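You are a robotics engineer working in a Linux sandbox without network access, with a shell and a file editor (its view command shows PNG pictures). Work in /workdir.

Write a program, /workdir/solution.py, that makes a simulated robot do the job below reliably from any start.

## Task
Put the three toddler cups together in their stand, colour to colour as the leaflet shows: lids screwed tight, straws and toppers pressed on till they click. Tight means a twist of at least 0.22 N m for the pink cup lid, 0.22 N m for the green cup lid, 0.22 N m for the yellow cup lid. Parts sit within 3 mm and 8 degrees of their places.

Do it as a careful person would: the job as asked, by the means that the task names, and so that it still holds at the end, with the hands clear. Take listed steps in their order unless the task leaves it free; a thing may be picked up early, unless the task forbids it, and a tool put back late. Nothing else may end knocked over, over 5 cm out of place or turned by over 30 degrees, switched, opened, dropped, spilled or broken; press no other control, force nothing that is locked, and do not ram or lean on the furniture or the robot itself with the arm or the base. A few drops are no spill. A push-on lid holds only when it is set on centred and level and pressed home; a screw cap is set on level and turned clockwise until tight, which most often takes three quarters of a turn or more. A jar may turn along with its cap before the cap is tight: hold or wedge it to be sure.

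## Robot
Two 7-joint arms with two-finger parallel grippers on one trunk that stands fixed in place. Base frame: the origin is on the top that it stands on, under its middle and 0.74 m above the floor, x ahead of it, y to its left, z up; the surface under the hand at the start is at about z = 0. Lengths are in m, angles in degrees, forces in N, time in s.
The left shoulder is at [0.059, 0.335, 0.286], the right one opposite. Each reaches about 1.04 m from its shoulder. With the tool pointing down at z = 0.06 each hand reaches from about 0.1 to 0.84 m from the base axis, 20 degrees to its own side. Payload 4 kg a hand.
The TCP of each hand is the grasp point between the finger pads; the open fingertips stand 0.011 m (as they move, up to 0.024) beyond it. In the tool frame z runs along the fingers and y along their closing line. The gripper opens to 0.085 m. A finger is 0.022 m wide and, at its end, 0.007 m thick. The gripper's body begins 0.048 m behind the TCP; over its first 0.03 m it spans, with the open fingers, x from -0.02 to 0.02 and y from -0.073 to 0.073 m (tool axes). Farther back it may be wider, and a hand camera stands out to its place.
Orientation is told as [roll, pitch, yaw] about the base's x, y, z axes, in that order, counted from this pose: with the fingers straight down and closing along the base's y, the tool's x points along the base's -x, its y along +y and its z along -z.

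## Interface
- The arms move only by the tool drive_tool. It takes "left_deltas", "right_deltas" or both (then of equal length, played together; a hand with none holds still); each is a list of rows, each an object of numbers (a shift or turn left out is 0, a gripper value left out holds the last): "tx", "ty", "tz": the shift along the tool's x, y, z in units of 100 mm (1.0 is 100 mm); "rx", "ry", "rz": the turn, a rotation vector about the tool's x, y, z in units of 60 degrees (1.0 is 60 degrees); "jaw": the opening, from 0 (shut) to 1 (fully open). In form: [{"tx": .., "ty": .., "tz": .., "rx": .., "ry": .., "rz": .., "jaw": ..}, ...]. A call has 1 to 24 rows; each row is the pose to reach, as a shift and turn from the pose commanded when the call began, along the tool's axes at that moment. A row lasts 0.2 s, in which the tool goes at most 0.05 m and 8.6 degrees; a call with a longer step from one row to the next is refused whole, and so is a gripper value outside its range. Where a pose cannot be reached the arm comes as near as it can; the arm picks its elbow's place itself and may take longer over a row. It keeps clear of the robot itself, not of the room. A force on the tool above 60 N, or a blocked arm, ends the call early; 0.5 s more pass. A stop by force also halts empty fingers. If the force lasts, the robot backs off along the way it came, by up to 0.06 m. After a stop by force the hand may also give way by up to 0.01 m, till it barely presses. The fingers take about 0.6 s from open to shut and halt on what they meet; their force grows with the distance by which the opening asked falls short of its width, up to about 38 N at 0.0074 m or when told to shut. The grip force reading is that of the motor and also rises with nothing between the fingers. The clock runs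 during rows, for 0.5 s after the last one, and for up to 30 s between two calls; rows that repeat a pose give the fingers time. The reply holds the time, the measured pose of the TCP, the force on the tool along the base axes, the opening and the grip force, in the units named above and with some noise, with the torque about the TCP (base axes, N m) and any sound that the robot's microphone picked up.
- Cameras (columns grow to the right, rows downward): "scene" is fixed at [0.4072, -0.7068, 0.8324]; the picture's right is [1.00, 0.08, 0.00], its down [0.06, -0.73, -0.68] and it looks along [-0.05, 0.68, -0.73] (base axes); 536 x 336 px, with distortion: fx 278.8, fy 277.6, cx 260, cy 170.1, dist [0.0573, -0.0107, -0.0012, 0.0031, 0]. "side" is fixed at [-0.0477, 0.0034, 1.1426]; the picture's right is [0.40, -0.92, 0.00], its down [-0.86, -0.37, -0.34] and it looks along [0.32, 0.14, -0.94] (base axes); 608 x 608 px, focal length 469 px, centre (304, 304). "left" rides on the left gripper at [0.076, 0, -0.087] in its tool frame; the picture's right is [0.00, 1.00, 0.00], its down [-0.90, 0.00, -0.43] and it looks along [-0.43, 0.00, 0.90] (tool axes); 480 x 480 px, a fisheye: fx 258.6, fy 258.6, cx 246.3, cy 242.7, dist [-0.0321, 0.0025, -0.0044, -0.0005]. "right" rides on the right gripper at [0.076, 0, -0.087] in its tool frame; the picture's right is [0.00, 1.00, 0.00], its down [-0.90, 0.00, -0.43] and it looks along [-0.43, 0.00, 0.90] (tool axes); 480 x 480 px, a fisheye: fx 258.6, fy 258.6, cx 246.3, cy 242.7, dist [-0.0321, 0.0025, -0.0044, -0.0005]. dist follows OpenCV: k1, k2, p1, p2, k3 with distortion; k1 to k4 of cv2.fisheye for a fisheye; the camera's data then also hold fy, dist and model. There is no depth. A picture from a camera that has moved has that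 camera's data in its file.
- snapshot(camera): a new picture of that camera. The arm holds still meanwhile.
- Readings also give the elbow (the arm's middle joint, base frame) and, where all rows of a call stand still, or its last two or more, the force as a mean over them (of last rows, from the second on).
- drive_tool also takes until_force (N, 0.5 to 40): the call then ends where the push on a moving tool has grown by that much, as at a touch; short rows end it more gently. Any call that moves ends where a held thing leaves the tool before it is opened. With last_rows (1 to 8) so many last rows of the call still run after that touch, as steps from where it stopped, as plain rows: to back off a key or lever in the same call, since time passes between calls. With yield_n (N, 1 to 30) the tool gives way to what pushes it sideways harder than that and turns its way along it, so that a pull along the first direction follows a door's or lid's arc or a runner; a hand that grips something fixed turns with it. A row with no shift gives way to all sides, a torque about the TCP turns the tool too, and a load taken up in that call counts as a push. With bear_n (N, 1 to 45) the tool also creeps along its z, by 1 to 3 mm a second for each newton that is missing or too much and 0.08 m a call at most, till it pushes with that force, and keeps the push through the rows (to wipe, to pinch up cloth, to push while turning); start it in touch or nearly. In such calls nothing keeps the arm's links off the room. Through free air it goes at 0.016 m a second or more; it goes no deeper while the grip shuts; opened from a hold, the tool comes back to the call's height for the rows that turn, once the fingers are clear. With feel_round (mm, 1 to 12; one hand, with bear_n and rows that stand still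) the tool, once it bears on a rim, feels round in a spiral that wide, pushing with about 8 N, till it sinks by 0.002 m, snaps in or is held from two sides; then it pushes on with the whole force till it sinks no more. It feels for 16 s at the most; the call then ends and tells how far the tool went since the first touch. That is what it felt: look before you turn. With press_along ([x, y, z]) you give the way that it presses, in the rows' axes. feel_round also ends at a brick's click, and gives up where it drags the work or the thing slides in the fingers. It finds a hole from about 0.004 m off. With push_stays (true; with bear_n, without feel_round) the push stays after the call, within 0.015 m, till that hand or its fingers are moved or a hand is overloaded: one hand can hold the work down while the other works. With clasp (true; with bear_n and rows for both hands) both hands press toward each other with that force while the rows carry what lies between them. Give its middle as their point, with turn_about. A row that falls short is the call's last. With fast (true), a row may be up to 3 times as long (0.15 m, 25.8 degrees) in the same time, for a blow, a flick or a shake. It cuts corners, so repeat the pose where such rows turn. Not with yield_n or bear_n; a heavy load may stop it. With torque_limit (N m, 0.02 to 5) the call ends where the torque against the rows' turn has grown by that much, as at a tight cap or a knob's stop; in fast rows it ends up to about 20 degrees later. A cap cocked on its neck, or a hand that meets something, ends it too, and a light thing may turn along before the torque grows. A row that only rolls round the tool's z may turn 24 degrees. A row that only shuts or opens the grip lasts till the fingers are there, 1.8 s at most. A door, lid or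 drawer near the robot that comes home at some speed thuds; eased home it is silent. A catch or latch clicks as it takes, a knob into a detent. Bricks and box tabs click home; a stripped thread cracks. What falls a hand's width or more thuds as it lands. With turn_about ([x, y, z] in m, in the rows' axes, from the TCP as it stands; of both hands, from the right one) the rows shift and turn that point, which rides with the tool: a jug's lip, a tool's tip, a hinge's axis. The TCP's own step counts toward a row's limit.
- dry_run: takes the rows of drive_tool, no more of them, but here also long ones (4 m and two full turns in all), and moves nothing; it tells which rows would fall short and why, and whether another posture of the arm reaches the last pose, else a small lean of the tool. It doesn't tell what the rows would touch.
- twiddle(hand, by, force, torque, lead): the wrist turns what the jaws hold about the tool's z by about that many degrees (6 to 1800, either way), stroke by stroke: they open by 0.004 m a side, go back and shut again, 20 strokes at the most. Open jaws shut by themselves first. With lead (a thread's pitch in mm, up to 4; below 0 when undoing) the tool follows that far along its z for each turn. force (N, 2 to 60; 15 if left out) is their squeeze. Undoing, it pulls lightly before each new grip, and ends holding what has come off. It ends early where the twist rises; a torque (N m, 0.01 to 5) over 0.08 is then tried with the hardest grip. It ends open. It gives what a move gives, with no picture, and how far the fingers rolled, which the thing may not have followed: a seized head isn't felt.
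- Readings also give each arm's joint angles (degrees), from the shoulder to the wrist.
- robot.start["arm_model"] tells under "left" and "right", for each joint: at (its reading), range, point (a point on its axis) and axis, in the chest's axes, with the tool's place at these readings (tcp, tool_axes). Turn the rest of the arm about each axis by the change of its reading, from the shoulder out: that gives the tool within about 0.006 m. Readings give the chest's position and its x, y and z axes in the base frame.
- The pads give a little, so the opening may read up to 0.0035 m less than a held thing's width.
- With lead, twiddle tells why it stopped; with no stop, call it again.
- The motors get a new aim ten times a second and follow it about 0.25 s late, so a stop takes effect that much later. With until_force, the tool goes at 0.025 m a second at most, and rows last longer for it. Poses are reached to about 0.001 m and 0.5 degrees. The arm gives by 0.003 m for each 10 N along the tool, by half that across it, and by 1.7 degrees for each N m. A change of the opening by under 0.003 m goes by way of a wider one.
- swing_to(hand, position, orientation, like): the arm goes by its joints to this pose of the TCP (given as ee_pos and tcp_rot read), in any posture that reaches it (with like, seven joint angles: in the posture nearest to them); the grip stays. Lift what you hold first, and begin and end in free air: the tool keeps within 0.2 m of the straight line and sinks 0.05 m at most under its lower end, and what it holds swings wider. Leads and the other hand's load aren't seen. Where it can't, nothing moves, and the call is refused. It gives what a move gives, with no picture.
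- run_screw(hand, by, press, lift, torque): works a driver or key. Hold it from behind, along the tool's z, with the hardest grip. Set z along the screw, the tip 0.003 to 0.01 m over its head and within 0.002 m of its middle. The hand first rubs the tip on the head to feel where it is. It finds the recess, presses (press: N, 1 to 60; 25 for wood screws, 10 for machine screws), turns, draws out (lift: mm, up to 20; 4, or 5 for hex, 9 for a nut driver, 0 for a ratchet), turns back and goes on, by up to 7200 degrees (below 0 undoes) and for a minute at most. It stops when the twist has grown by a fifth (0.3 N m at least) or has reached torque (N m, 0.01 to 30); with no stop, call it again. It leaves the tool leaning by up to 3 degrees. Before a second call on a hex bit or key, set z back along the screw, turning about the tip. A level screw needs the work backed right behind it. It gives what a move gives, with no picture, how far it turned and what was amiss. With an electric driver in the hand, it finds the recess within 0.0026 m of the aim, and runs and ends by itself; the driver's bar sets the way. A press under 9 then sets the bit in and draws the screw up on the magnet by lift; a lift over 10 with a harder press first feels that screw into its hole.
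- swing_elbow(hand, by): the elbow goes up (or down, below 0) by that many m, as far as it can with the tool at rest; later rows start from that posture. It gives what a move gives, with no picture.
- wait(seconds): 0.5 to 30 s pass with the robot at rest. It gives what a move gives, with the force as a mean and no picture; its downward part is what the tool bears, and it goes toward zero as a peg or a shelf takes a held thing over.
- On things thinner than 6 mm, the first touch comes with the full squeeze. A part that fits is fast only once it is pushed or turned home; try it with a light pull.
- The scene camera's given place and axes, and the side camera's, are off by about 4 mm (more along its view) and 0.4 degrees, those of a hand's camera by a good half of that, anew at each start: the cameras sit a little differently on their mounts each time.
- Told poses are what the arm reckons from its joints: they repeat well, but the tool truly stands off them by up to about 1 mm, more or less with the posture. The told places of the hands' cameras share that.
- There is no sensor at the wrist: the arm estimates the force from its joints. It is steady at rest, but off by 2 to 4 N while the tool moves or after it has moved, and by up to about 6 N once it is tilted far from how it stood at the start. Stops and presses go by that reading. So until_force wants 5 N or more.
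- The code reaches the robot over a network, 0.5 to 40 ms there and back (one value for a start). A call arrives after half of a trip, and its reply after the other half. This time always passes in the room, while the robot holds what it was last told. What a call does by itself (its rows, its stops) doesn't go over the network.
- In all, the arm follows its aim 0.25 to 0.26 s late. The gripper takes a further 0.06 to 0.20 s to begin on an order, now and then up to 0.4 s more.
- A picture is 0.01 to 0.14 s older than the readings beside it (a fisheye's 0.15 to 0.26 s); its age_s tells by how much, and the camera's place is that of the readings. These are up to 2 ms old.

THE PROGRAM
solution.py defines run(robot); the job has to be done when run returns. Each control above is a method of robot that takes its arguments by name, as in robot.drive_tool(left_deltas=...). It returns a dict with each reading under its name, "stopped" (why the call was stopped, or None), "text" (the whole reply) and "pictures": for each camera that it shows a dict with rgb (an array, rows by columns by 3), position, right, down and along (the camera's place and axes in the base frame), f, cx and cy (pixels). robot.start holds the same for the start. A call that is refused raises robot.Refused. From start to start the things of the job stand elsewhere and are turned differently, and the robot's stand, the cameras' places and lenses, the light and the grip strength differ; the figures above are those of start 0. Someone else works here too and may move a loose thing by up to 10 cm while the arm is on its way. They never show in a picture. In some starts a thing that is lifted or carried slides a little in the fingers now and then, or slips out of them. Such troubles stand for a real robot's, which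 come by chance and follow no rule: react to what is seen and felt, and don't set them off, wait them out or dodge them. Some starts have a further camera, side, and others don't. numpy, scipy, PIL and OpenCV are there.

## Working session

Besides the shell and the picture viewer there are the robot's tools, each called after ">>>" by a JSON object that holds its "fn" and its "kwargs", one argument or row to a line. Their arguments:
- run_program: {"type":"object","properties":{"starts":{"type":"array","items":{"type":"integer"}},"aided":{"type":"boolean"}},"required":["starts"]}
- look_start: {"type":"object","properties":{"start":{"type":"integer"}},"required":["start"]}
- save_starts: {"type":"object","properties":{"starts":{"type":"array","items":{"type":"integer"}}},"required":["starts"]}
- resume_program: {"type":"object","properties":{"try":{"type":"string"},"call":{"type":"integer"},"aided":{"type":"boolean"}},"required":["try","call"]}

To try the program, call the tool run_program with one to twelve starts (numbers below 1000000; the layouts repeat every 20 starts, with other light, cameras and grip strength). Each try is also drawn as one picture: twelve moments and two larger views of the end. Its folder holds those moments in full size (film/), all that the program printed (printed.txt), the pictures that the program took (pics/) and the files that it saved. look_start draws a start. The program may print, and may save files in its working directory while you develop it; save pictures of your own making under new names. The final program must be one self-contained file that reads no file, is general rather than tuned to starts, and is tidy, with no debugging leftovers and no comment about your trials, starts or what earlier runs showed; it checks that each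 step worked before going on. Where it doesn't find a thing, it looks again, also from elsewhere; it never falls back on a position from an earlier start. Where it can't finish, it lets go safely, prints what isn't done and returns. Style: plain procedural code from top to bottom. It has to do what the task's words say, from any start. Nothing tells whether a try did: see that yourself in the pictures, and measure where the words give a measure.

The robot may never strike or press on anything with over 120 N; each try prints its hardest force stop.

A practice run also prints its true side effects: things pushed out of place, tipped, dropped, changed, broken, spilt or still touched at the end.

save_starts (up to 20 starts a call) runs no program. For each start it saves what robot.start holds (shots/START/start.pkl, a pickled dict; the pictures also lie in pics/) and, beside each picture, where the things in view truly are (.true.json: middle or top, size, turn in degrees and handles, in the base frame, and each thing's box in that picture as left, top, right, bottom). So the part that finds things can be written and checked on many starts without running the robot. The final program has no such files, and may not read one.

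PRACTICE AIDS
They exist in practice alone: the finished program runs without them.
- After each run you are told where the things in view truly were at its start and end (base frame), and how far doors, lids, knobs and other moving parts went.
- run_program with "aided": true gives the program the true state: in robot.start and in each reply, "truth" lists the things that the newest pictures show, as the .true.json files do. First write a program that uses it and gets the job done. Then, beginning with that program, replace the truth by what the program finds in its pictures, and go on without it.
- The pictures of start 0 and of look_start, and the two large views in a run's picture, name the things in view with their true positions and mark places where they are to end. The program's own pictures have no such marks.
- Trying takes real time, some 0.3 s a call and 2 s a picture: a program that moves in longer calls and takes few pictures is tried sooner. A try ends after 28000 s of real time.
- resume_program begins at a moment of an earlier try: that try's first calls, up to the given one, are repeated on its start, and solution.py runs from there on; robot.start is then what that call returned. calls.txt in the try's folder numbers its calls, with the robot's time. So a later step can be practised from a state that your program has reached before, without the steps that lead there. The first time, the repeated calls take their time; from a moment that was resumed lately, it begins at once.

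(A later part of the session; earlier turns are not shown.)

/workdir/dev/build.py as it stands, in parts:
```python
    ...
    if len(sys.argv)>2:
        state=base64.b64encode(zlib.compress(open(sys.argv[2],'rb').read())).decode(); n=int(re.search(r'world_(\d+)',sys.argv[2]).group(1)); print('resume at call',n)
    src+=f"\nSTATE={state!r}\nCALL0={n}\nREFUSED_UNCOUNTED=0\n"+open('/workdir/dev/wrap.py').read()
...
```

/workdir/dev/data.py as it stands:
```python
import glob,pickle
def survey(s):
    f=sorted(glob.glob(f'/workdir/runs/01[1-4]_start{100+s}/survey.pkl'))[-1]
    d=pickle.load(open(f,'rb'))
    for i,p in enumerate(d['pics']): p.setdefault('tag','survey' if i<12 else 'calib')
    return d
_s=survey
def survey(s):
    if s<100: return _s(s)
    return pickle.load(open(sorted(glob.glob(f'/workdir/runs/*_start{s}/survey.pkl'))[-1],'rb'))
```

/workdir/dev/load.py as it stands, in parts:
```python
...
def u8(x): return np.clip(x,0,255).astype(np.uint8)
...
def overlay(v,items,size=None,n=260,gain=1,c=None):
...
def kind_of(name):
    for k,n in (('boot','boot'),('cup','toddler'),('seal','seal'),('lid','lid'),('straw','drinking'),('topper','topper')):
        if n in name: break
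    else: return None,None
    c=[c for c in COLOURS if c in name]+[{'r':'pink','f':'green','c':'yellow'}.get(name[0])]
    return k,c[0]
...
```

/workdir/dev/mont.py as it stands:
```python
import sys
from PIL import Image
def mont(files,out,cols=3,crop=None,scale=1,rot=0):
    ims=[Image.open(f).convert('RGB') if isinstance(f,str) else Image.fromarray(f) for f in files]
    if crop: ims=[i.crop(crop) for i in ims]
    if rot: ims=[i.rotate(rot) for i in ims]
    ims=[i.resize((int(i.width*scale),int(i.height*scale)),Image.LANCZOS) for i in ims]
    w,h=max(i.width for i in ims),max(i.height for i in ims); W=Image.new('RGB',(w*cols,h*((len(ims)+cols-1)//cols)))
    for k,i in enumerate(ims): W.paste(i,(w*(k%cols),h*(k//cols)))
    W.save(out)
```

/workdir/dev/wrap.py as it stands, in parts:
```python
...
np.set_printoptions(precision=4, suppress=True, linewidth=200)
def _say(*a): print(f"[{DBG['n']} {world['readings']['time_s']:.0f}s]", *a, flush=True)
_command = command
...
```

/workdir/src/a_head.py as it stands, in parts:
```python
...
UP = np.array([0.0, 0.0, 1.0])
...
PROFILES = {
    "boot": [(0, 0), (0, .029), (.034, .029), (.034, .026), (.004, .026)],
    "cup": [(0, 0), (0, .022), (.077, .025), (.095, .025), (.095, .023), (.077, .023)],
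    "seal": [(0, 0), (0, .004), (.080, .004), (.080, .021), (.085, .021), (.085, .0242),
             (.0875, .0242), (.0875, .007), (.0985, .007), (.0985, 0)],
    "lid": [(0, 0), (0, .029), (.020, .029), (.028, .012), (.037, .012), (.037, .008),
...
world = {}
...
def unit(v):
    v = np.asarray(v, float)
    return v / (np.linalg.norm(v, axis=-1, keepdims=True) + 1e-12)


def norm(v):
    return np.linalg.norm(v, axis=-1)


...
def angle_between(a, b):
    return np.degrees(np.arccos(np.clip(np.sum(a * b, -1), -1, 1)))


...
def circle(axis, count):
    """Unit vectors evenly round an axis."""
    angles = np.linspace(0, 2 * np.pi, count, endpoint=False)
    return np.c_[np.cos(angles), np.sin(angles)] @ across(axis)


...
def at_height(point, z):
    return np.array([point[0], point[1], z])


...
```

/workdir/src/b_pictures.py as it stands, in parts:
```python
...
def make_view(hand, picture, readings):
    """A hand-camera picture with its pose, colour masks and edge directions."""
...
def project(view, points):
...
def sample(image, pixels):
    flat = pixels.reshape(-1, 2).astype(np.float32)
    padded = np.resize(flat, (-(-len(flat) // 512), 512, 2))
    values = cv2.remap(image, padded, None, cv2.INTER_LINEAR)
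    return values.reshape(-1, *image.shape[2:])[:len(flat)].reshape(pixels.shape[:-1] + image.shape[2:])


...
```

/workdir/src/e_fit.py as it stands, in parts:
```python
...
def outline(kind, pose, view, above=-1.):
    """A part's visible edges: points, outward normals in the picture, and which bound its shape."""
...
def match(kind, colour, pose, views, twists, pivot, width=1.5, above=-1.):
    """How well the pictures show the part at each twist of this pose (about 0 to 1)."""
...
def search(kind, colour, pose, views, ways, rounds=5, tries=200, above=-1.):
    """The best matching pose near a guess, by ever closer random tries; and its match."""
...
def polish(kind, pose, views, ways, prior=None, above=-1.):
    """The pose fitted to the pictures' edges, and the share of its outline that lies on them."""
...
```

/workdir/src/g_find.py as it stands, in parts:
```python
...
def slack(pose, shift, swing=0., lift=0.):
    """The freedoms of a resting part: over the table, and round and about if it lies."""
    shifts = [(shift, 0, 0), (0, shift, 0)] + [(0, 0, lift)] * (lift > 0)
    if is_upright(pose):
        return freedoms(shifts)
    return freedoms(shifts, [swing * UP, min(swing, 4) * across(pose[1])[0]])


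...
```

```bash
cd /workdir && cat > dev/flt.sh <<'EOF'
#!/bin/bash
f=$1/log.txt; [ -f $f ] || f=$1/printed.txt
grep "^\[\|^The\|^Not\|^All\|^Stop\|^A view\|Trace\|Error" $f | grep -v "plan \(left\|right\)" | sed 's/stopped: stopped in row \([0-9]*\) ([a-z]* hand): /r\1 /; s/the force on the tool changed by as much as was asked; the commanded pose now lies on the row.s line[^\[]*/TOUCH /; s/the commanded pose is now the measured one//; s/cmd drive_tool//' | cut -c1-${2:-175}
EOF
chmod +x dev/flt.sh; for s in 2 4 7; do echo == $s; dev/flt.sh runs/016_start$s 150 | grep "^The\|GONE\|RELAY\|SURVEY\|REFUSED\|stock\|False\|CHANGED\|feel_round\|NONE\|left the\|blocked\|limit\|try 1" | sed 's/(array.*//' | awk '{k=$0} /^The/{c[k]++; if(c[k]>1) next} {print}' | grep -v "straw False" | awk '/FIT/{f=$0; next} {if(f) print f; f=""; print}' | head -60; done
```

```text
== 2
[60 111s] stock cpu 19 [  0.3139  -0.0829 264.1068] pboot:0.88t0 gboot:0.90t0 yboot:0.95t0 pcup:0.57t0 gcup:0.61t0 ycup:0.64t0 pseal:0.62t76 gseal:0.5
[100 190s] === FIT green boot try 1 
[104 196s] GONE [('green boot', array([0.3611, 0.2737, 0.021 ]))]
[182 294s] === FIT pink cup try 1 
[207 325s] in hand score 0.70 w 0.0512 CHANGED [ 3.9 -0.  -1.6] 0.7 err [ 4.9 -0.8  1.3] tilt 0.8/0
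[218 352s]    left {'bear_n': 8, 'feel_round': 3} stopped: None [] pos [0.3218, 0.0153, 0.1253] F [0.5, 0.7, 8.1] 21, 0.06]
[219 354s] insert False foot [0.3236 0.0151 0.0485] F [0.2, 1.4, 1.3]
[237 388s]    left {'bear_n': 8, 'feel_round': 3} stopped: None [] pos [0.3193, 0.0159, 0.1256] F [2.3, 0.6, 8.7] 12, 0.0]
[238 390s] insert False foot [0.3209 0.0156 0.0496] F [0.2, 3.0, 1.5]
[256 424s]    left {'bear_n': 8, 'feel_round': 3} stopped: None [] pos [0.3191, 0.015, 0.1255] F [1.7, 3.9, 9.7] 8, 0.11]
[257 425s] insert False foot [0.321  0.0146 0.0496] F [-0.3, 0.5, 0.9]
[275 459s]    left {'bear_n': 8, 'feel_round': 3} stopped: None [] pos [0.3192, 0.0161, 0.1254] F [1.9, 1.1, 6.2] .11, 0.07]
[276 461s] insert False foot [0.3214 0.0155 0.0494] F [1.5, 2.3, 2.0]
The pink cup's cup: it won't go in
[285 472s] === FIT green cup try 1 
[312 506s] in hand score 0.73 w 0.0521 CHANGED [ 1.6 -0.   2.3] 3.0 err [ 1.5  0.2 -2.7] tilt 3.2/0
[325 522s]    left {'bear_n': 8, 'feel_round': 3} r1 it sank and bears again, or is held from two sides;  [] pos [0.3151, -0.0839, 0.0967] F [0.1, 1.6
[330 528s] === FIT yellow cup try 1 
[353 556s] in hand score 0.68 w 0.0521 CHANGED [0.7 0.  1.4] 2.8 err [ 1.4  0.1 -1.7] tilt 2.9/0
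[398 616s] in hand score 0.62 w 0.0521 CHANGED [ 5.3 -0.  -0.3] 2.2 err [1.4 4.2 0.2] tilt 2.2/0
[407 641s]    right {'bear_n': 8, 'feel_round': 3} stopped: None [] pos [0.3216, 0.013, 0.1251] F [0.3, 2.0, 5.8] [0.08, 0.02, 0.0]
[408 643s] insert False foot [0.3217 0.0151 0.0482] F [-0.9, -0.1, 2.4]
[424 674s]    right {'bear_n': 8, 'feel_round': 3} stopped: None [] pos [0.3229, 0.0136, 0.1248] F [-3.5, 3.0, 7.2] 0.13, 0.15]
[425 676s] insert False foot [0.3234 0.0162 0.0476] F [-1.5, -0.7, 1.7]
[441 707s]    right {'bear_n': 8, 'feel_round': 3} stopped: None [] pos [0.325, 0.0133, 0.1248] F [-3.4, 2.2, 7.8] .02, 0.06]
[442 708s] insert False foot [0.3252 0.0159 0.0477] F [-1.5, 0.4, 1.9]
[458 740s]    right {'bear_n': 8, 'feel_round': 3} stopped: None [] pos [0.3228, 0.0118, 0.1247] F [-3.4, 3.8, 6.1]  0.03]
[459 741s] insert False foot [0.3243 0.0149 0.0475] F [-0.9, -0.7, 1.6]
[506 798s]    right {'bear_n': 8, 'feel_round': 3} r1 it sank and bears again, or is held from two sides;  [] pos [0.3239, 0.0168, 0.0952] F [-0.1, 0.
[551 864s] === FIT green seal try 1 
The green cup's seal: there is no clear way for the arm
[553 871s] === FIT yellow seal try 1 
[553 871s] plan NONE
[553 871s] --- RELAY yellow seal
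[553 871s] plan NONE
[553 871s] plan NONE
[553 871s] plan NONE
[553 871s] plan NONE
[553 871s] plan NONE
[553 871s] plan NONE
[553 871s] plan NONE
[553 871s] plan NONE
[553 871s] plan NONE
[553 871s] plan NONE
[553 871s] plan NONE
[553 871s] plan NONE
[553 871s] plan NONE
[553 871s] plan NONE
[553 871s] plan NONE
[553 871s] plan NONE
[553 871s] plan NONE
[553 871s] plan NONE
[553 871s] plan NONE
[553 871s] plan NONE
[553 871s] plan NONE
[553 871s] plan NONE
[553 871s] plan NONE
[553 871s] plan NONE
[553 871s] plan NONE
[553 871s] plan NONE
== 4
[62 119s] stock cpu 19 [ 0.3149  0.1274 76.7127] pboot:0.90t0 gboot:0.90t0 yboot:0.91t0 pcup:0.64t0 gcup:0.61t0 ycup:0.81t0 pseal:0.62t79 gseal:0.54t7
[99 189s] === FIT green boot try 1 
[134 246s]    left {'bear_n': 8, 'feel_round': 3} stopped: None [] pos [0.3157, 0.1285, 0.0489] F [-2.8, -3.8, 5.1]  -0.08, -0.06]
[177 300s] === FIT pink cup try 1 
The pink cup's cup: there is no clear way for the arm
[201 332s] in hand score 0.64 w 0.0514 CHANGED [ 1.3 -0.  -0.8] 2.7 err [-2.1  5.   0.3] tilt 2.7/0
[205 340s] === FIT green cup try 1 
[230 371s] in hand score 0.72 w 0.0507 CHANGED [ 1.6 -0.1  1.3] 2.9 err [ 1.   1.3 -1.6] tilt 3.0/0
[240 386s]    left {'bear_n': 8, 'feel_round': 3} r1 it sank and bears again, or is held from two sides;  [] pos [0.3184, 0.1322, 0.0963] F [0.2, 0.9,
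[245 392s] === FIT yellow cup try 1 
[270 420s] in hand score 0.56 w 0.0522 CHANGED [ 0.4  0.  -2.3] 0.4 err [ 0.2  1.5 -1. ] tilt 0.5/2
[279 439s]    left {'bear_n': 8, 'feel_round': 3} r1 it sank and bears again, or is held from two sides;  [] pos [0.3415, 0.2309, 0.0998] F [1.5, 1.7,
[280 440s] insert False foot [0.3431 0.2296 0.0238] F [0.9, -0.8, -3.1]
[294 471s]    left {'bear_n': 8, 'feel_round': 3} stopped: None [] pos [0.3398, 0.2304, 0.1178] F [3.3, 1.7, 9.3] -0.14]
[295 472s] insert False foot [0.3401 0.2279 0.0421] F [5.9, 1.3, -0.7]
[311 504s]    left {'bear_n': 8, 'feel_round': 3} stopped: None [] pos [0.3388, 0.2279, 0.1198] F [0.9, 0.8, 4.0] 07, -0.05]
[312 505s] insert False foot [0.338  0.2274 0.0442] F [2.3, -0.1, 0.9]
[328 537s]    left {'bear_n': 8, 'feel_round': 3} stopped: None [] pos [0.3385, 0.2282, 0.1189] F [1.4, -0.8, 4.3]  -0.14, -0.12]
[329 538s] insert False foot [0.3382 0.2273 0.0434] F [2.4, 0.8, -0.1]
The yellow cup's cup: it won't go in
[362 583s] in hand score 0.69 w 0.0514 CHANGED [ 3.9 -0.1 -0.8] 0.5 err [3.5 2.4 0.6] tilt 0.6/0
[375 612s]    left {'bear_n': 8, 'feel_round': 3} stopped: None [] pos [0.2856, 0.0279, 0.1241] F [3.7, 4.3, 4.5] -0.21, 0.01]
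[376 614s] insert False foot [0.2889 0.0296 0.0481] F [0.5, 1.4, -0.2]
[394 648s]    left {'bear_n': 8, 'feel_round': 3} stopped: None [] pos [0.2869, 0.0304, 0.1236] F [-0.2, 1.7, 4.1]  -0.13, -0.04]
[395 649s] insert False foot [0.2897 0.0318 0.0472] F [1.0, -0.6, -1.7]
[410 681s]    left {'bear_n': 8, 'feel_round': 3} stopped: None [] pos [0.2868, 0.0291, 0.1236] F [2.5, 4.9, 7.7]  -0.08, 0.03]
[411 682s] insert False foot [0.2909 0.0304 0.0474] F [1.5, 0.7, 0.0]
[416 687s] in hand score 0.75 w 0.0511 CHANGED [-3.1  0.  -1.3] 3.3 err [4.6 3.5 0.5] tilt 3.3/7
[429 716s]    left {'bear_n': 8, 'feel_round': 3} stopped: None [] pos [0.2827, 0.028, 0.1241] F [4.5, 3.6, 5.2] , 0.06, 0.03]
[430 718s] insert False foot [0.2878 0.0309 0.049 ] F [0.0, -0.1, -0.7]
The pink cup's cup: it won't go in
[754 1209s] === FIT green lid try 1 
[781 1246s] in hand score 0.74 w 0.0581 CHANGED [-0.5  0.1  2.1] 0.2 err [ 0.2 -1.  -1.8] tilt 0.2/0
The green cup's lid: there is no clear way for the arm
[842 1355s] === FIT yellow lid try 1 
[865 1392s] in hand score 0.79 w 0.0573 CHANGED [-2.5  0.   1.2] 2.8 no truth
[1220 1963s] === FIT yellow straw try 1 
The yellow cup's straw: the part can't be seen in the fingers
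[1395 2169s] === FIT pink topper try 1 
[1421 2204s] in hand score 0.69 w 0.0274 CHANGED [-0.8  0.   0.9] 0.3 err [ -0.6   0.4 -10. ] tilt 0.4/0
The pink cup's topper: its seat isn't where it was
[1431 2218s] === FIT yellow topper try 1 
The yellow cup's topper: its seat isn't where it was
[1568 2394s] in hand score 0.82 w 0.0274 CHANGED [-0.3  0.8  0.7] 2.1 err [-0.8  0.5 -8.9] tilt 2.2/1
[1787 2692s] in hand score 0.84 w 0.0274 CHANGED [-0.9  0.3  0.3] 1.3 err [-0.5  0.8 -8.6] tilt 1.3/0
== 7
[63 113s] stock cpu 18 [  0.3455   0.05   266.3292] pboot:0.86t0 gboot:0.94t0 yboot:0.94t0 pcup:0.69t0 gcup:0.67t0 ycup:0.72t0 pseal:0.70t73 gseal:0.5
[141 227s] === FIT yellow boot try 1 
[174 271s]    left {'bear_n': 8, 'feel_round': 3} r1 it sank and bears again, or is held from two sides;  [] pos [0.3382, -0.0492, 0.0489] F [0.1, 0.5
[179 276s] === FIT pink cup try 1 
[203 305s] in hand score 0.69 w 0.0517 CHANGED [ 6.1 -0.1 -1.1] 2.7 err [-3.  -5.8  1. ] tilt 2.8/0
[216 334s]    left {'bear_n': 8, 'feel_round': 3} stopped: None [] pos [0.3544, 0.1515, 0.1244] F [-2.3, -1.0, 7.2] 0853
[217 335s] insert False foot [0.3543 0.1502 0.0482] F [-0.3, 0.7, 0.5]
[235 369s]    left {'bear_n': 8, 'feel_round': 3} stopped: None [] pos [0.3535, 0.1546, 0.1249] F [-1.4, -3.1, 9.0] ight_grip_force: 0.1
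[236 370s] insert False foot [0.3527 0.1514 0.0491] F [0.2, 0.4, 0.9]
[254 405s]    left {'bear_n': 8, 'feel_round': 3} stopped: None [] pos [0.3524, 0.1532, 0.1243] F [0.2, -1.4, 7.8] 853
[255 406s] insert False foot [0.3513 0.151  0.0483] F [0.0, -0.2, 2.1]
[273 440s]    left {'bear_n': 8, 'feel_round': 3} stopped: None [] pos [0.3512, 0.1485, 0.1221] F [-2.3, -2.2, 8.1] 853
[274 442s] insert False foot [0.3491 0.1464 0.0456] F [-0.3, 0.0, 0.9]
The pink cup's cup: it won't go in
[325 508s] === FIT yellow cup try 1 
[349 539s] in hand score 0.62 w 0.0512 CHANGED [-2.  -0.1 -1.2] 0.3 err [-0.  -0.4 -2.3] tilt 0.1/4
[360 556s]    left {'bear_n': 8, 'feel_round': 3} r1 it sank and bears again, or is held from two sides;  [] pos [0.339, -0.0517, 0.092] F [-0.8, 0.9,
[389 592s] in hand score 0.70 w 0.0519 CHANGED [ 2.3 -0.  -0.2] 1.4 err [ 1.   2.2 -0. ] tilt 1.3/0
[401 614s]    right {'bear_n': 8, 'feel_round': 3} r1 it sank and bears again, or is held from two sides;  [] pos [0.3523, 0.1518, 0.097] F [1.1, -0.1
[487 728s] === FIT yellow seal try 1 
[510 762s] in hand score 0.75 w 0.0140 CHANGED [ 0.2 -0.2  0.6] 0.1 err [-0.6 -1.4 -1.2] tilt 0.2/1
[631 940s] === FIT green lid try 1 
[655 974s] in hand score 0.87 w 0.0580 CHANGED [-0.9  0.1  1.5] 0.2 err [-0.2  0.3 -1.1] tilt 0.1/0
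The green cup's lid: there is no clear way for the arm
[719 1081s] === FIT yellow lid try 1 
[746 1116s] in hand score 0.76 w 0.0575 CHANGED [-1.2  0.   1.1] 2.6 no truth
[1067 1616s] === FIT pink straw try 1 
The pink cup's straw: the part can't be seen in the fingers
[1105 1660s] === FIT yellow straw try 1 
The yellow cup's straw: the part can't be seen in the fingers
```

```bash
cd /workdir && cat >> dev/load.py <<'EOF'
import re,os
def wfile(run,n):
    fs=sorted(glob.glob(f'{run}/world_*.pkl')); ok=[f for f in fs if int(re.search(r'world_(\d+)',f).group(1))<=n]
    return (ok or fs)[-1 if ok else 0]
def setworld(run,n):
    world.clear(); world.update(pickle.load(open(wfile(run,n),'rb')))
def pic(run,n,w=True):
    if w: setworld(run,n)
    h,P,r,T=pickle.load(open(f'{run}/pic_{n:04d}.pkl','rb')); v=make_view(h,P,r); v['truth']=T; v['n']=n; world['readings']=r
    return v
def picnums(run): return sorted(int(f[-8:-4]) for f in glob.glob(f'{run}/pic_*.pkl'))
def truth_of(v,kind,near):
    T=[t for t in v['truth'] or [] if kind_of(t['name'])[0]==kind]
    t=min(T,key=lambda t:norm(np.array(t['centre'])-near),default=None)
    return t if t and norm(np.array(t['centre'])-near)<.04 else None
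def sheet(ims,out,cols,labels=None):
    ims=[i.copy() for i in ims]; h=max(i.shape[0] for i in ims); w=max(i.shape[1] for i in ims); S=np.zeros((h*-(-len(ims)//cols),w*cols,3),np.uint8)
    for k,i in enumerate(ims):
        if labels: cv2.putText(i,str(labels[k]),(3,14),0,.45,(0,0,0),3); cv2.putText(i,str(labels[k]),(3,14),0,.45,(255,255,0),1)
        S[k//cols*h:k//cols*h+i.shape[0],k%cols*w:k%cols*w+i.shape[1]]=i
    cv2.imwrite(out,S[...,::-1])
EOF
cat > dev/w1.py <<'EOF'
exec(open('dev/load.py').read())
run='runs/016_start0'; ims=[];L=[]
for n,c,col in ((186,(.14,.262,0),'pink'),(190,(.14,.262,0),'pink'),(229,(.338,.544,.004),'green'),(233,(.338,.544,.004),'green'),(270,(.458,.453,.004),'yellow'),(274,(.458,.453,.004),'yellow')):
    v=pic(run,n); ims.append(overlay(v,[('cup',(np.array(c),UP))],n=480)); L.append(n)
sheet(ims,'v/a.png',3,L)
EOF
export OMP_NUM_THREADS=1 OPENBLAS_NUM_THREADS=1; python3 dev/w1.py
```

```text
(no output)
```

View /workdir/v/a.png

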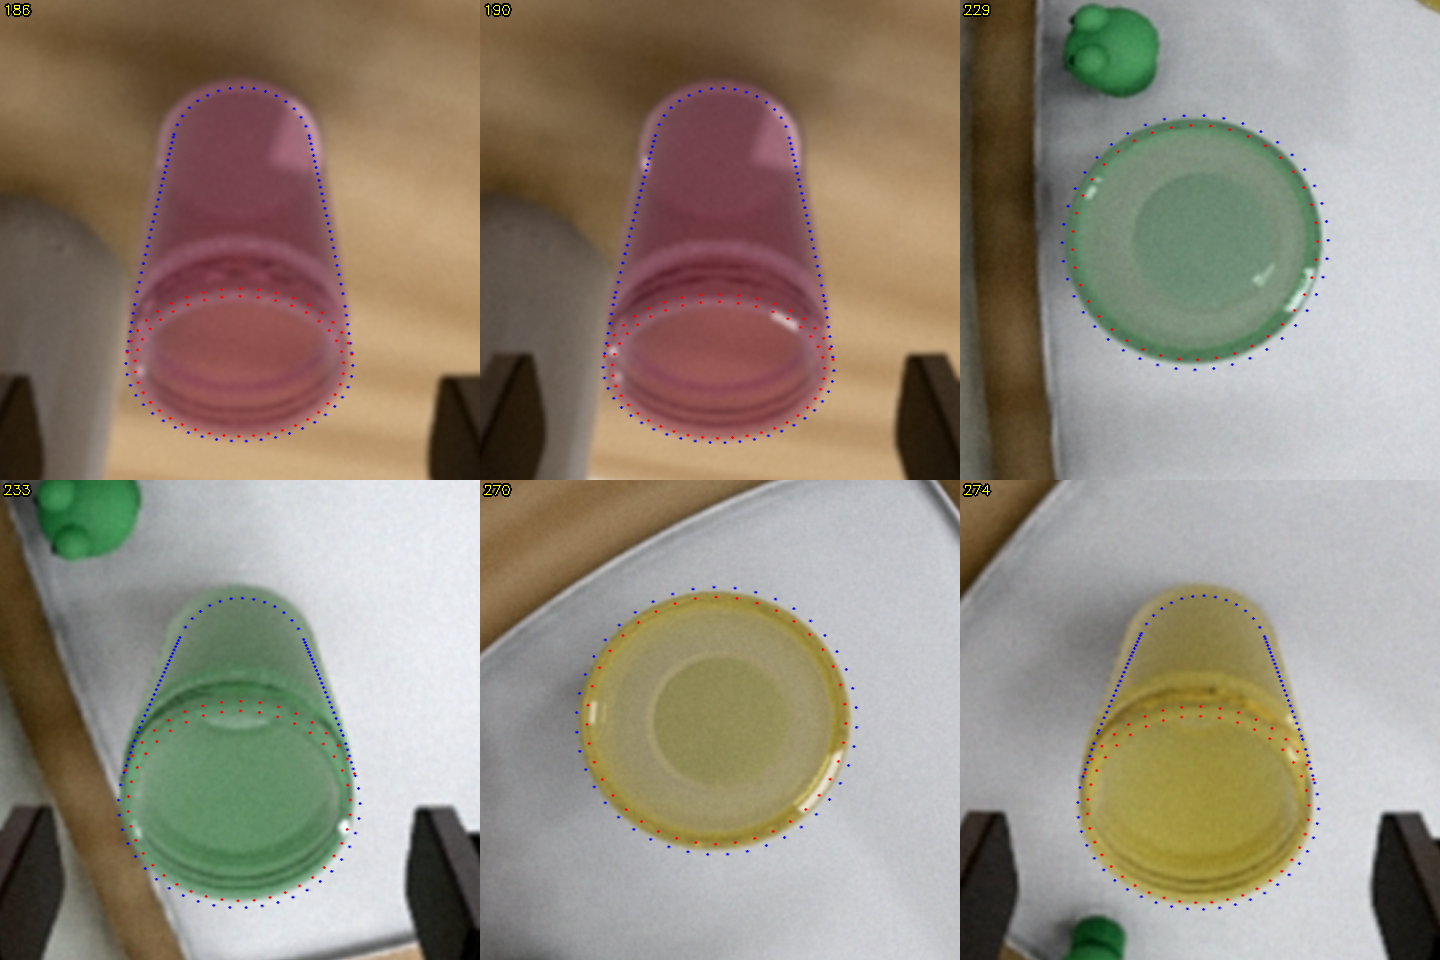

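```bash
cd /workdir && cat > dev/w2.py <<'EOF'
exec(open('dev/load.py').read())
# list the most side-on, close views of each kind
kind=sys.argv[1]; C=[]
for run in sorted(glob.glob('runs/016_start*')):
    for n in picnums(run):
        if n<60: continue
        h,P,r,T=pickle.load(open(f'{run}/pic_{n:04d}.pkl','rb'))
        for t in T or []:
            k,c=kind_of(t['name'])
            if k!=kind or t['tilt']>0: continue
            d=np.array(t['centre'])-P['position']; D=norm(d); el=np.degrees(np.arcsin(-d[2]/D)); off=angle_between(unit(d),np.array(P['along']))
            if off<48 and D<.24 and (t['foot_top_z'][0]<.006 or len(sys.argv)>2): C.append((el+300*D,run,n,t,c,el,D))
C.sort(key=lambda c:c[0]); ims=[];L=[]; seen=set()
def tang(v,foot,H,R,res=.0002):
    z=np.arange(H+.008,-.008,-res)[:,None]; r=np.arange(-R,R,res)[None,:]
    off=(v['eye']-foot)*[1,1,0]; d=norm(off); e=off/d; s=np.cross(UP,e)
    c=np.abs(r)/d; X=foot+(np.abs(r)*c)[...,None]*e+(r*np.sqrt(1-c*c))[...,None]*s+z[...,None]*UP
    im=u8(cv2.remap(v['rgb'],project(v,X).astype(np.float32),None,cv2.INTER_CUBIC)).copy()
    for zz,rr in PROFILES[kind]:
        for sg in (1,-1): cv2.circle(im,(int((R+sg*rr)/res),int((H+.008-zz)/res)),2,(0,0,255),-1)
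    for zz in np.arange(0,H,.01): cv2.line(im,(0,int((H+.008-zz)/res)),(8,int((H+.008-zz)/res)),(255,0,0))
    return im
for _,run,n,t,c,el,D in C:
    key=(run,c,round(el/8))
    if key in seen: continue
    seen.add(key); v=pic(run,n); foot=at_height(t['centre'],t['foot_top_z'][0])
    ims.append(tang(v,foot,t['size'][2],max(r for _,r in PROFILES[kind])+.006,.0002 if kind in('cup','boot','lid') else .0001)); L.append(f"{run[-1]} {n} el{el:.0f} {D:.2f}")
    if len(ims)==8: break
sheet(ims,'v/a.png',4,L)
EOF
python3 dev/w2.py cup
```

```text
(no output)
```

View /workdir/v/a.png

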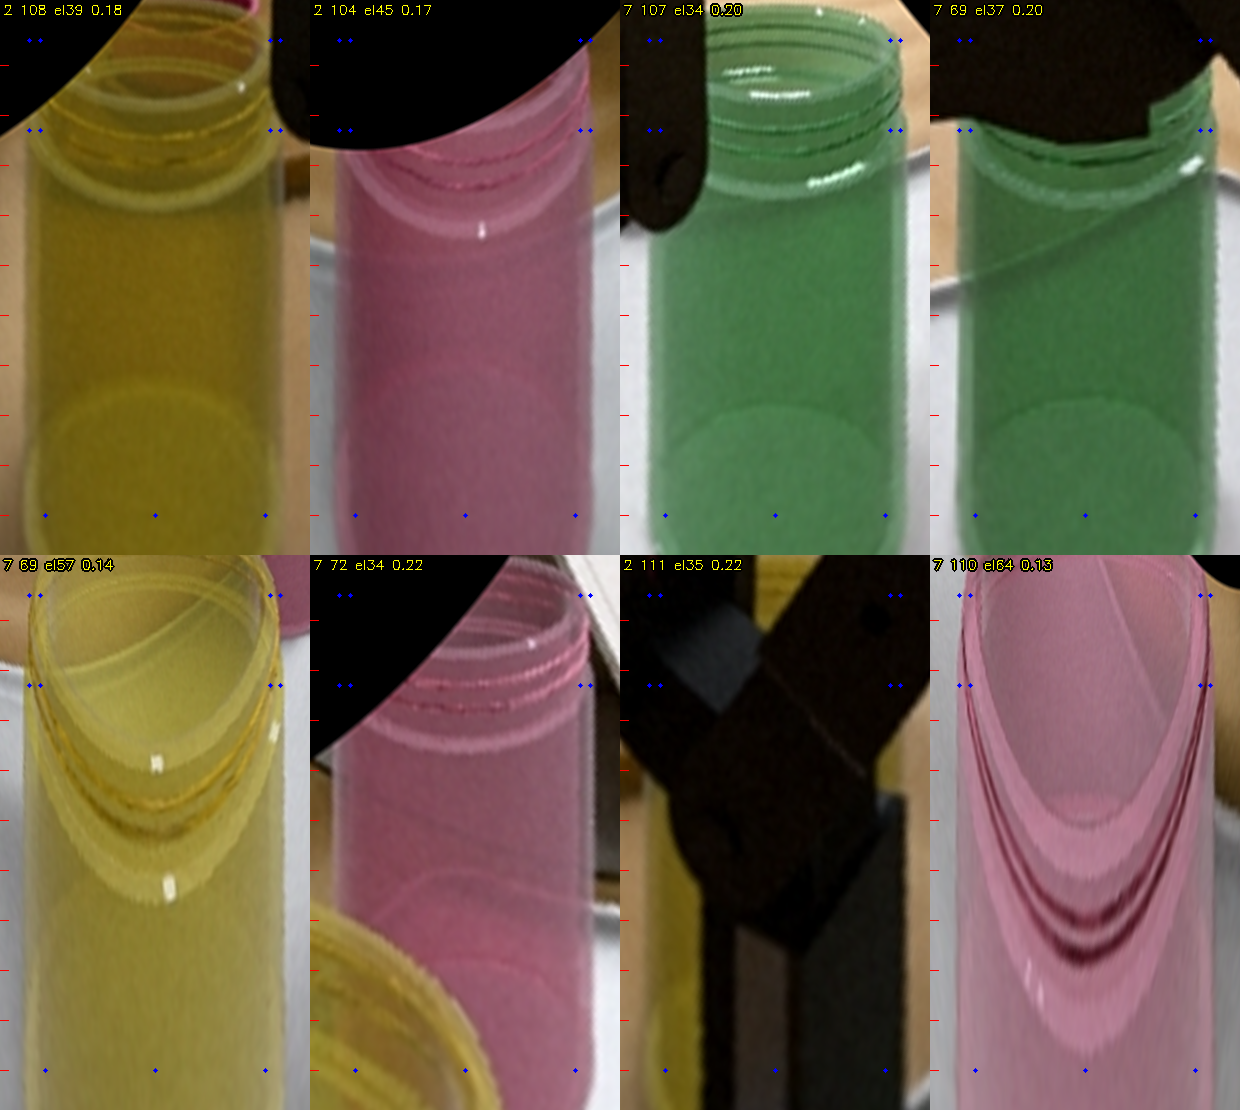

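```bash
cd /workdir && python3 dev/w2.py boot; cp v/a.png v/b1.png; python3 dev/w2.py lid; cp v/a.png v/b2.png; python3 -c "
import cv2,numpy as np
a=cv2.imread('v/b1.png');b=cv2.imread('v/b2.png');print(a.shape,b.shape);w=max(a.shape[1],b.shape[1])
cv2.imwrite('v/a.png',np.vstack([np.pad(x,((0,0),(0,w-x.shape[1]),(0,0))) for x in (a,b)]))"
```

```text
(500, 1400, 3) (530, 1400, 3)
```

View /workdir/v/a.png

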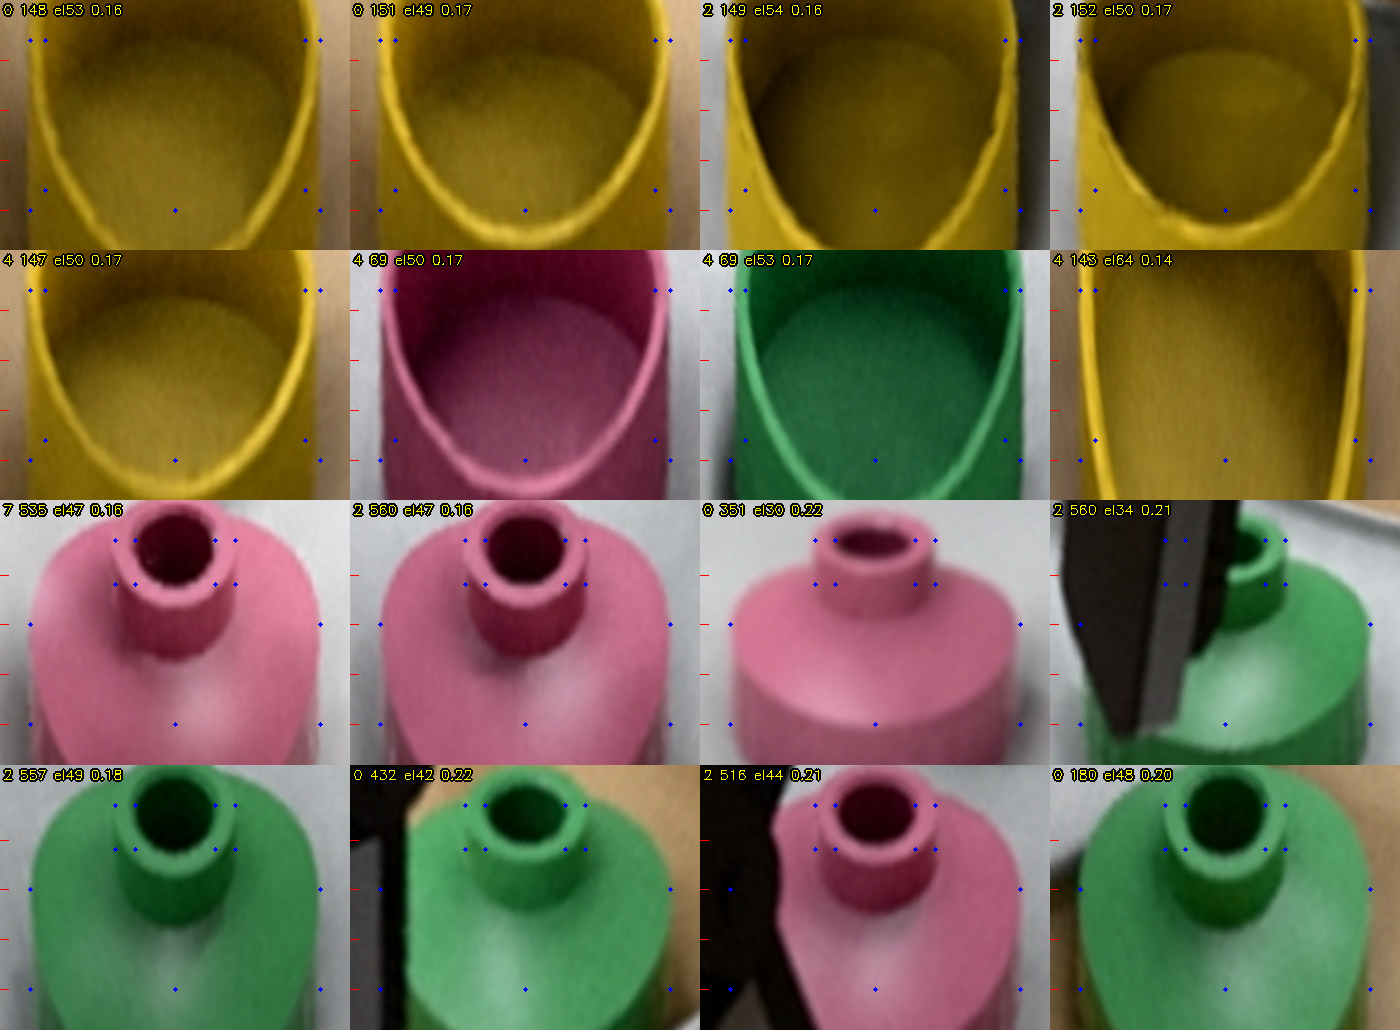

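```bash
cd /workdir && cat > dev/w3.py <<'EOF'
exec(open('dev/load.py').read())
kind=sys.argv[1]
def prof(p):
    if kind=='cup': return [(0,0),(0,p[0]),(p[1],p[2]),(p[1],p[3]),(p[4],p[5]),(p[4],p[6]),(.077,p[6])]
    if kind=='boot': return [(0,0),(0,p[0]),(p[1],p[2]),(p[1],p[3]),(.004,p[3])]
    if kind=='lid': return [(0,0),(0,p[0]),(p[1],p[2]),(p[3],p[4]),(p[5],p[4]),(p[5],p[6]),(.028,p[6])]
    if kind=='straw': return [(0,0),(0,p[0]),(p[1],p[0]),(p[1],p[2]),(p[3],p[2]),(p[3],p[4]),(p[5],p[4]),(p[5],0)]
p=np.array({'cup':[.026,.077,.026,.024,.095,.024,.0215],'boot':[.029,.034,.029,.0265],'lid':[.029,.020,.029,.028,.012,.037,.008],'straw':[.0072,.009,.0115,.018,.004,.052]}[kind])
I=[]
for run in sorted(glob.glob('runs/016_start*')):
    got=set()
    for l in open(run+'/printed.txt'):
        m=re.match(r'\[(\d+) .*=== FIT (\w+) (\w+) try (\d)',l)
        if m: cur=m.groups(); ns=[]
        m=re.match(r'\[(\d+) \d+s\] measure (\d) score \S+ \[([^\]]*)\] err',l)
        if m and cur[2]==kind and int(cur[3])<3:
            ns.append(int(m.group(1)))
            if m.group(2)=='2' and (cur[1],cur[3]) not in got:
                got.add((cur[1],cur[3])); V=[pic(run,n) for n in ns[-2:]]; t=truth_of(V[-1],kind,np.array(m.group(3).split(),float))
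                if t['tilt']==0:
                    for v in V: v['grad']=np.dstack([cv2.Sobel(cv2.GaussianBlur(v['rgb'],(0,0),.6),-1,*d)/8 for d in((1,0),(0,1))])
                    I.append([V,(at_height(t['centre'],round(t['foot_top_z'][0]/.004)*.004),UP),t,cur[1]])
print(len(I))
def score(p):
    PROFILES[kind]=prof(p); S=[]
    for V,pose,t,c in I:
        for v in V:
            P,N,B=outline(kind,pose,v); px=project(v,P); g=sample(v['grad'][...,:3],px)*N[:,:1]+sample(v['grad'][...,3:],px)*N[:,1:]
            S.append((np.sqrt(norm(g)+2)*(sample(v['clear'],px)>.9)).sum()/len(P))
    return np.mean(S)
for it in range(3):
    PROFILES[kind]=prof(p)
    for i in I: i[1]=polish(kind,i[1],i[0],slack(i[1],.003))[0]
    for k in range(len(p)):
        ds=np.arange(-5,6)*(.0003 if it else .0005); s=[score(p+np.eye(len(p))[k]*d) for d in ds]; p[k]+=ds[np.argmax(ndimage.gaussian_filter1d(s,.7,mode='nearest'))]
    print(p*1000,score(p))
print([np.round((i[1][0]-i[2]['centre'])[:2]*1000,1).tolist() for i in I])
sheet([overlay(v,[(kind,i[1])],n=340) for i in I[:4] for v in i[0]],f'v/p_{kind}.png',4)
EOF
export OMP_NUM_THREADS=1 OPENBLAS_NUM_THREADS=1; (python3 dev/w3.py cup; python3 dev/w3.py straw) > v/o1.txt 2>&1 & (python3 dev/w3.py boot; python3 dev/w3.py lid) > v/o2.txt 2>&1; wait; cat v/o1.txt v/o2.txt
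```

```text
16
[26.  79.  26.  25.5 94.5 24.  24. ] 4.799540457185869
Traceback (most recent call last):
  File "/workdir/dev/w3.py", line 35, in <module>
    ds=np.arange(-5,6)*(.0003 if it else .0005); s=[score(p+np.eye(len(p))[k]*d) for d in ds]; p[k]+=ds[np.argmax(ndimage.gaussian_filter1d(s,.7,mode='nearest'))]
                                                    ~~~~~^^^^^^^^^^^^^^^^^^^^^^^
  File "/workdir/dev/w3.py", line 28, in score
    P,N,B=outline(kind,pose,v); px=project(v,P); g=sample(v['grad'][...,:3],px)*N[:,:1]+sample(v['grad'][...,3:],px)*N[:,1:]
                                                   ~~~~~~^^^^^^^^^^^^^^^^^^^^^^
  File "/workdir/src/b_pictures.py", line 93, in sample
    values = cv2.remap(image, padded, None, cv2.INTER_LINEAR)
cv2.error: OpenCV(4.12.0) /io/opencv/modules/imgproc/src/imgwarp.cpp:1703: error: (-215:Assertion failed) !_map1.empty() in function 'remap'

6
[ 4.7 10.  11.5 17.   2.5 51.5] 4.3121412303979625
[ 5.   9.7 11.5 17.   2.5 51.5] 4.370163966114199
[ 5.   9.7 11.5 17.   2.5 51.5] 4.3708908188188005
[[-0.2, -0.1], [0.0, -0.1], [-0.4, -0.5], [0.4, 0.1], [0.7, -0.1], [0.1, 0.1]]
12
[28.5 33.5 29.  26.5] 5.395734629953985
[28.5 33.5 28.7 26.5] 5.426260504214649
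[28.8 33.5 28.7 26.5] 5.435453720462092
[[-0.9, 0.3], [0.8, 0.0], [0.8, 0.3], [0.7, 0.2], [0.6, -0.3], [-0.2, -0.9], [-0.4, -0.1], [0.0, -0.2], [0.4, -0.7], [0.3, 1.0], [0.6, 0.4], [0.6, -0.1]]
7
[28.5 18.5 29.  29.5 12.  36.5  8. ] 4.854921911665528
[28.8 18.2 29.  28.6 12.3 35.9  7.7] 4.946673522434983
[28.8 18.2 29.  28.  12.3 35.6  7.7] 4.956148264589478
[[0.2, 0.4], [0.1, -0.0], [-0.2, -0.0], [0.2, -0.2], [0.1, 0.0], [-0.2, -0.2], [0.2, -0.1]]
```

```bash
cd /workdir && sed -i 's/ds=np.arange(-5,6)\*(.0003 if it else .0005)/ds=np.arange(-3,4)*(.0002 if it else .0003)/' dev/w3.py && python3 dev/w3.py cup && python3 -c "
import cv2,numpy as np
cv2.imwrite('v/a.png',np.vstack([cv2.imread(f'v/p_{k}.png') for k in ('cup','straw')]))"
```

```text
16
[26.  77.9 26.  24.9 94.4 24.3 21.5] 4.357994071125834
[25.8 78.5 26.  25.5 93.8 24.3 21.7] 4.464003916588766
[25.8 78.7 26.  25.7 93.8 24.3 21.5] 4.477300766881029
[[-1.0, 0.3], [0.4, 0.4], [0.4, 0.4], [0.4, 0.6], [0.4, 0.7], [0.4, 0.5], [-0.3, -0.2], [-0.5, 0.3], [-0.4, -0.0], [-0.1, -0.3], [-0.0, 0.5], [0.8, -0.1], [0.2, 0.3], [0.3, 0.4], [0.2, 0.4], [-0.5, 0.0]]
```

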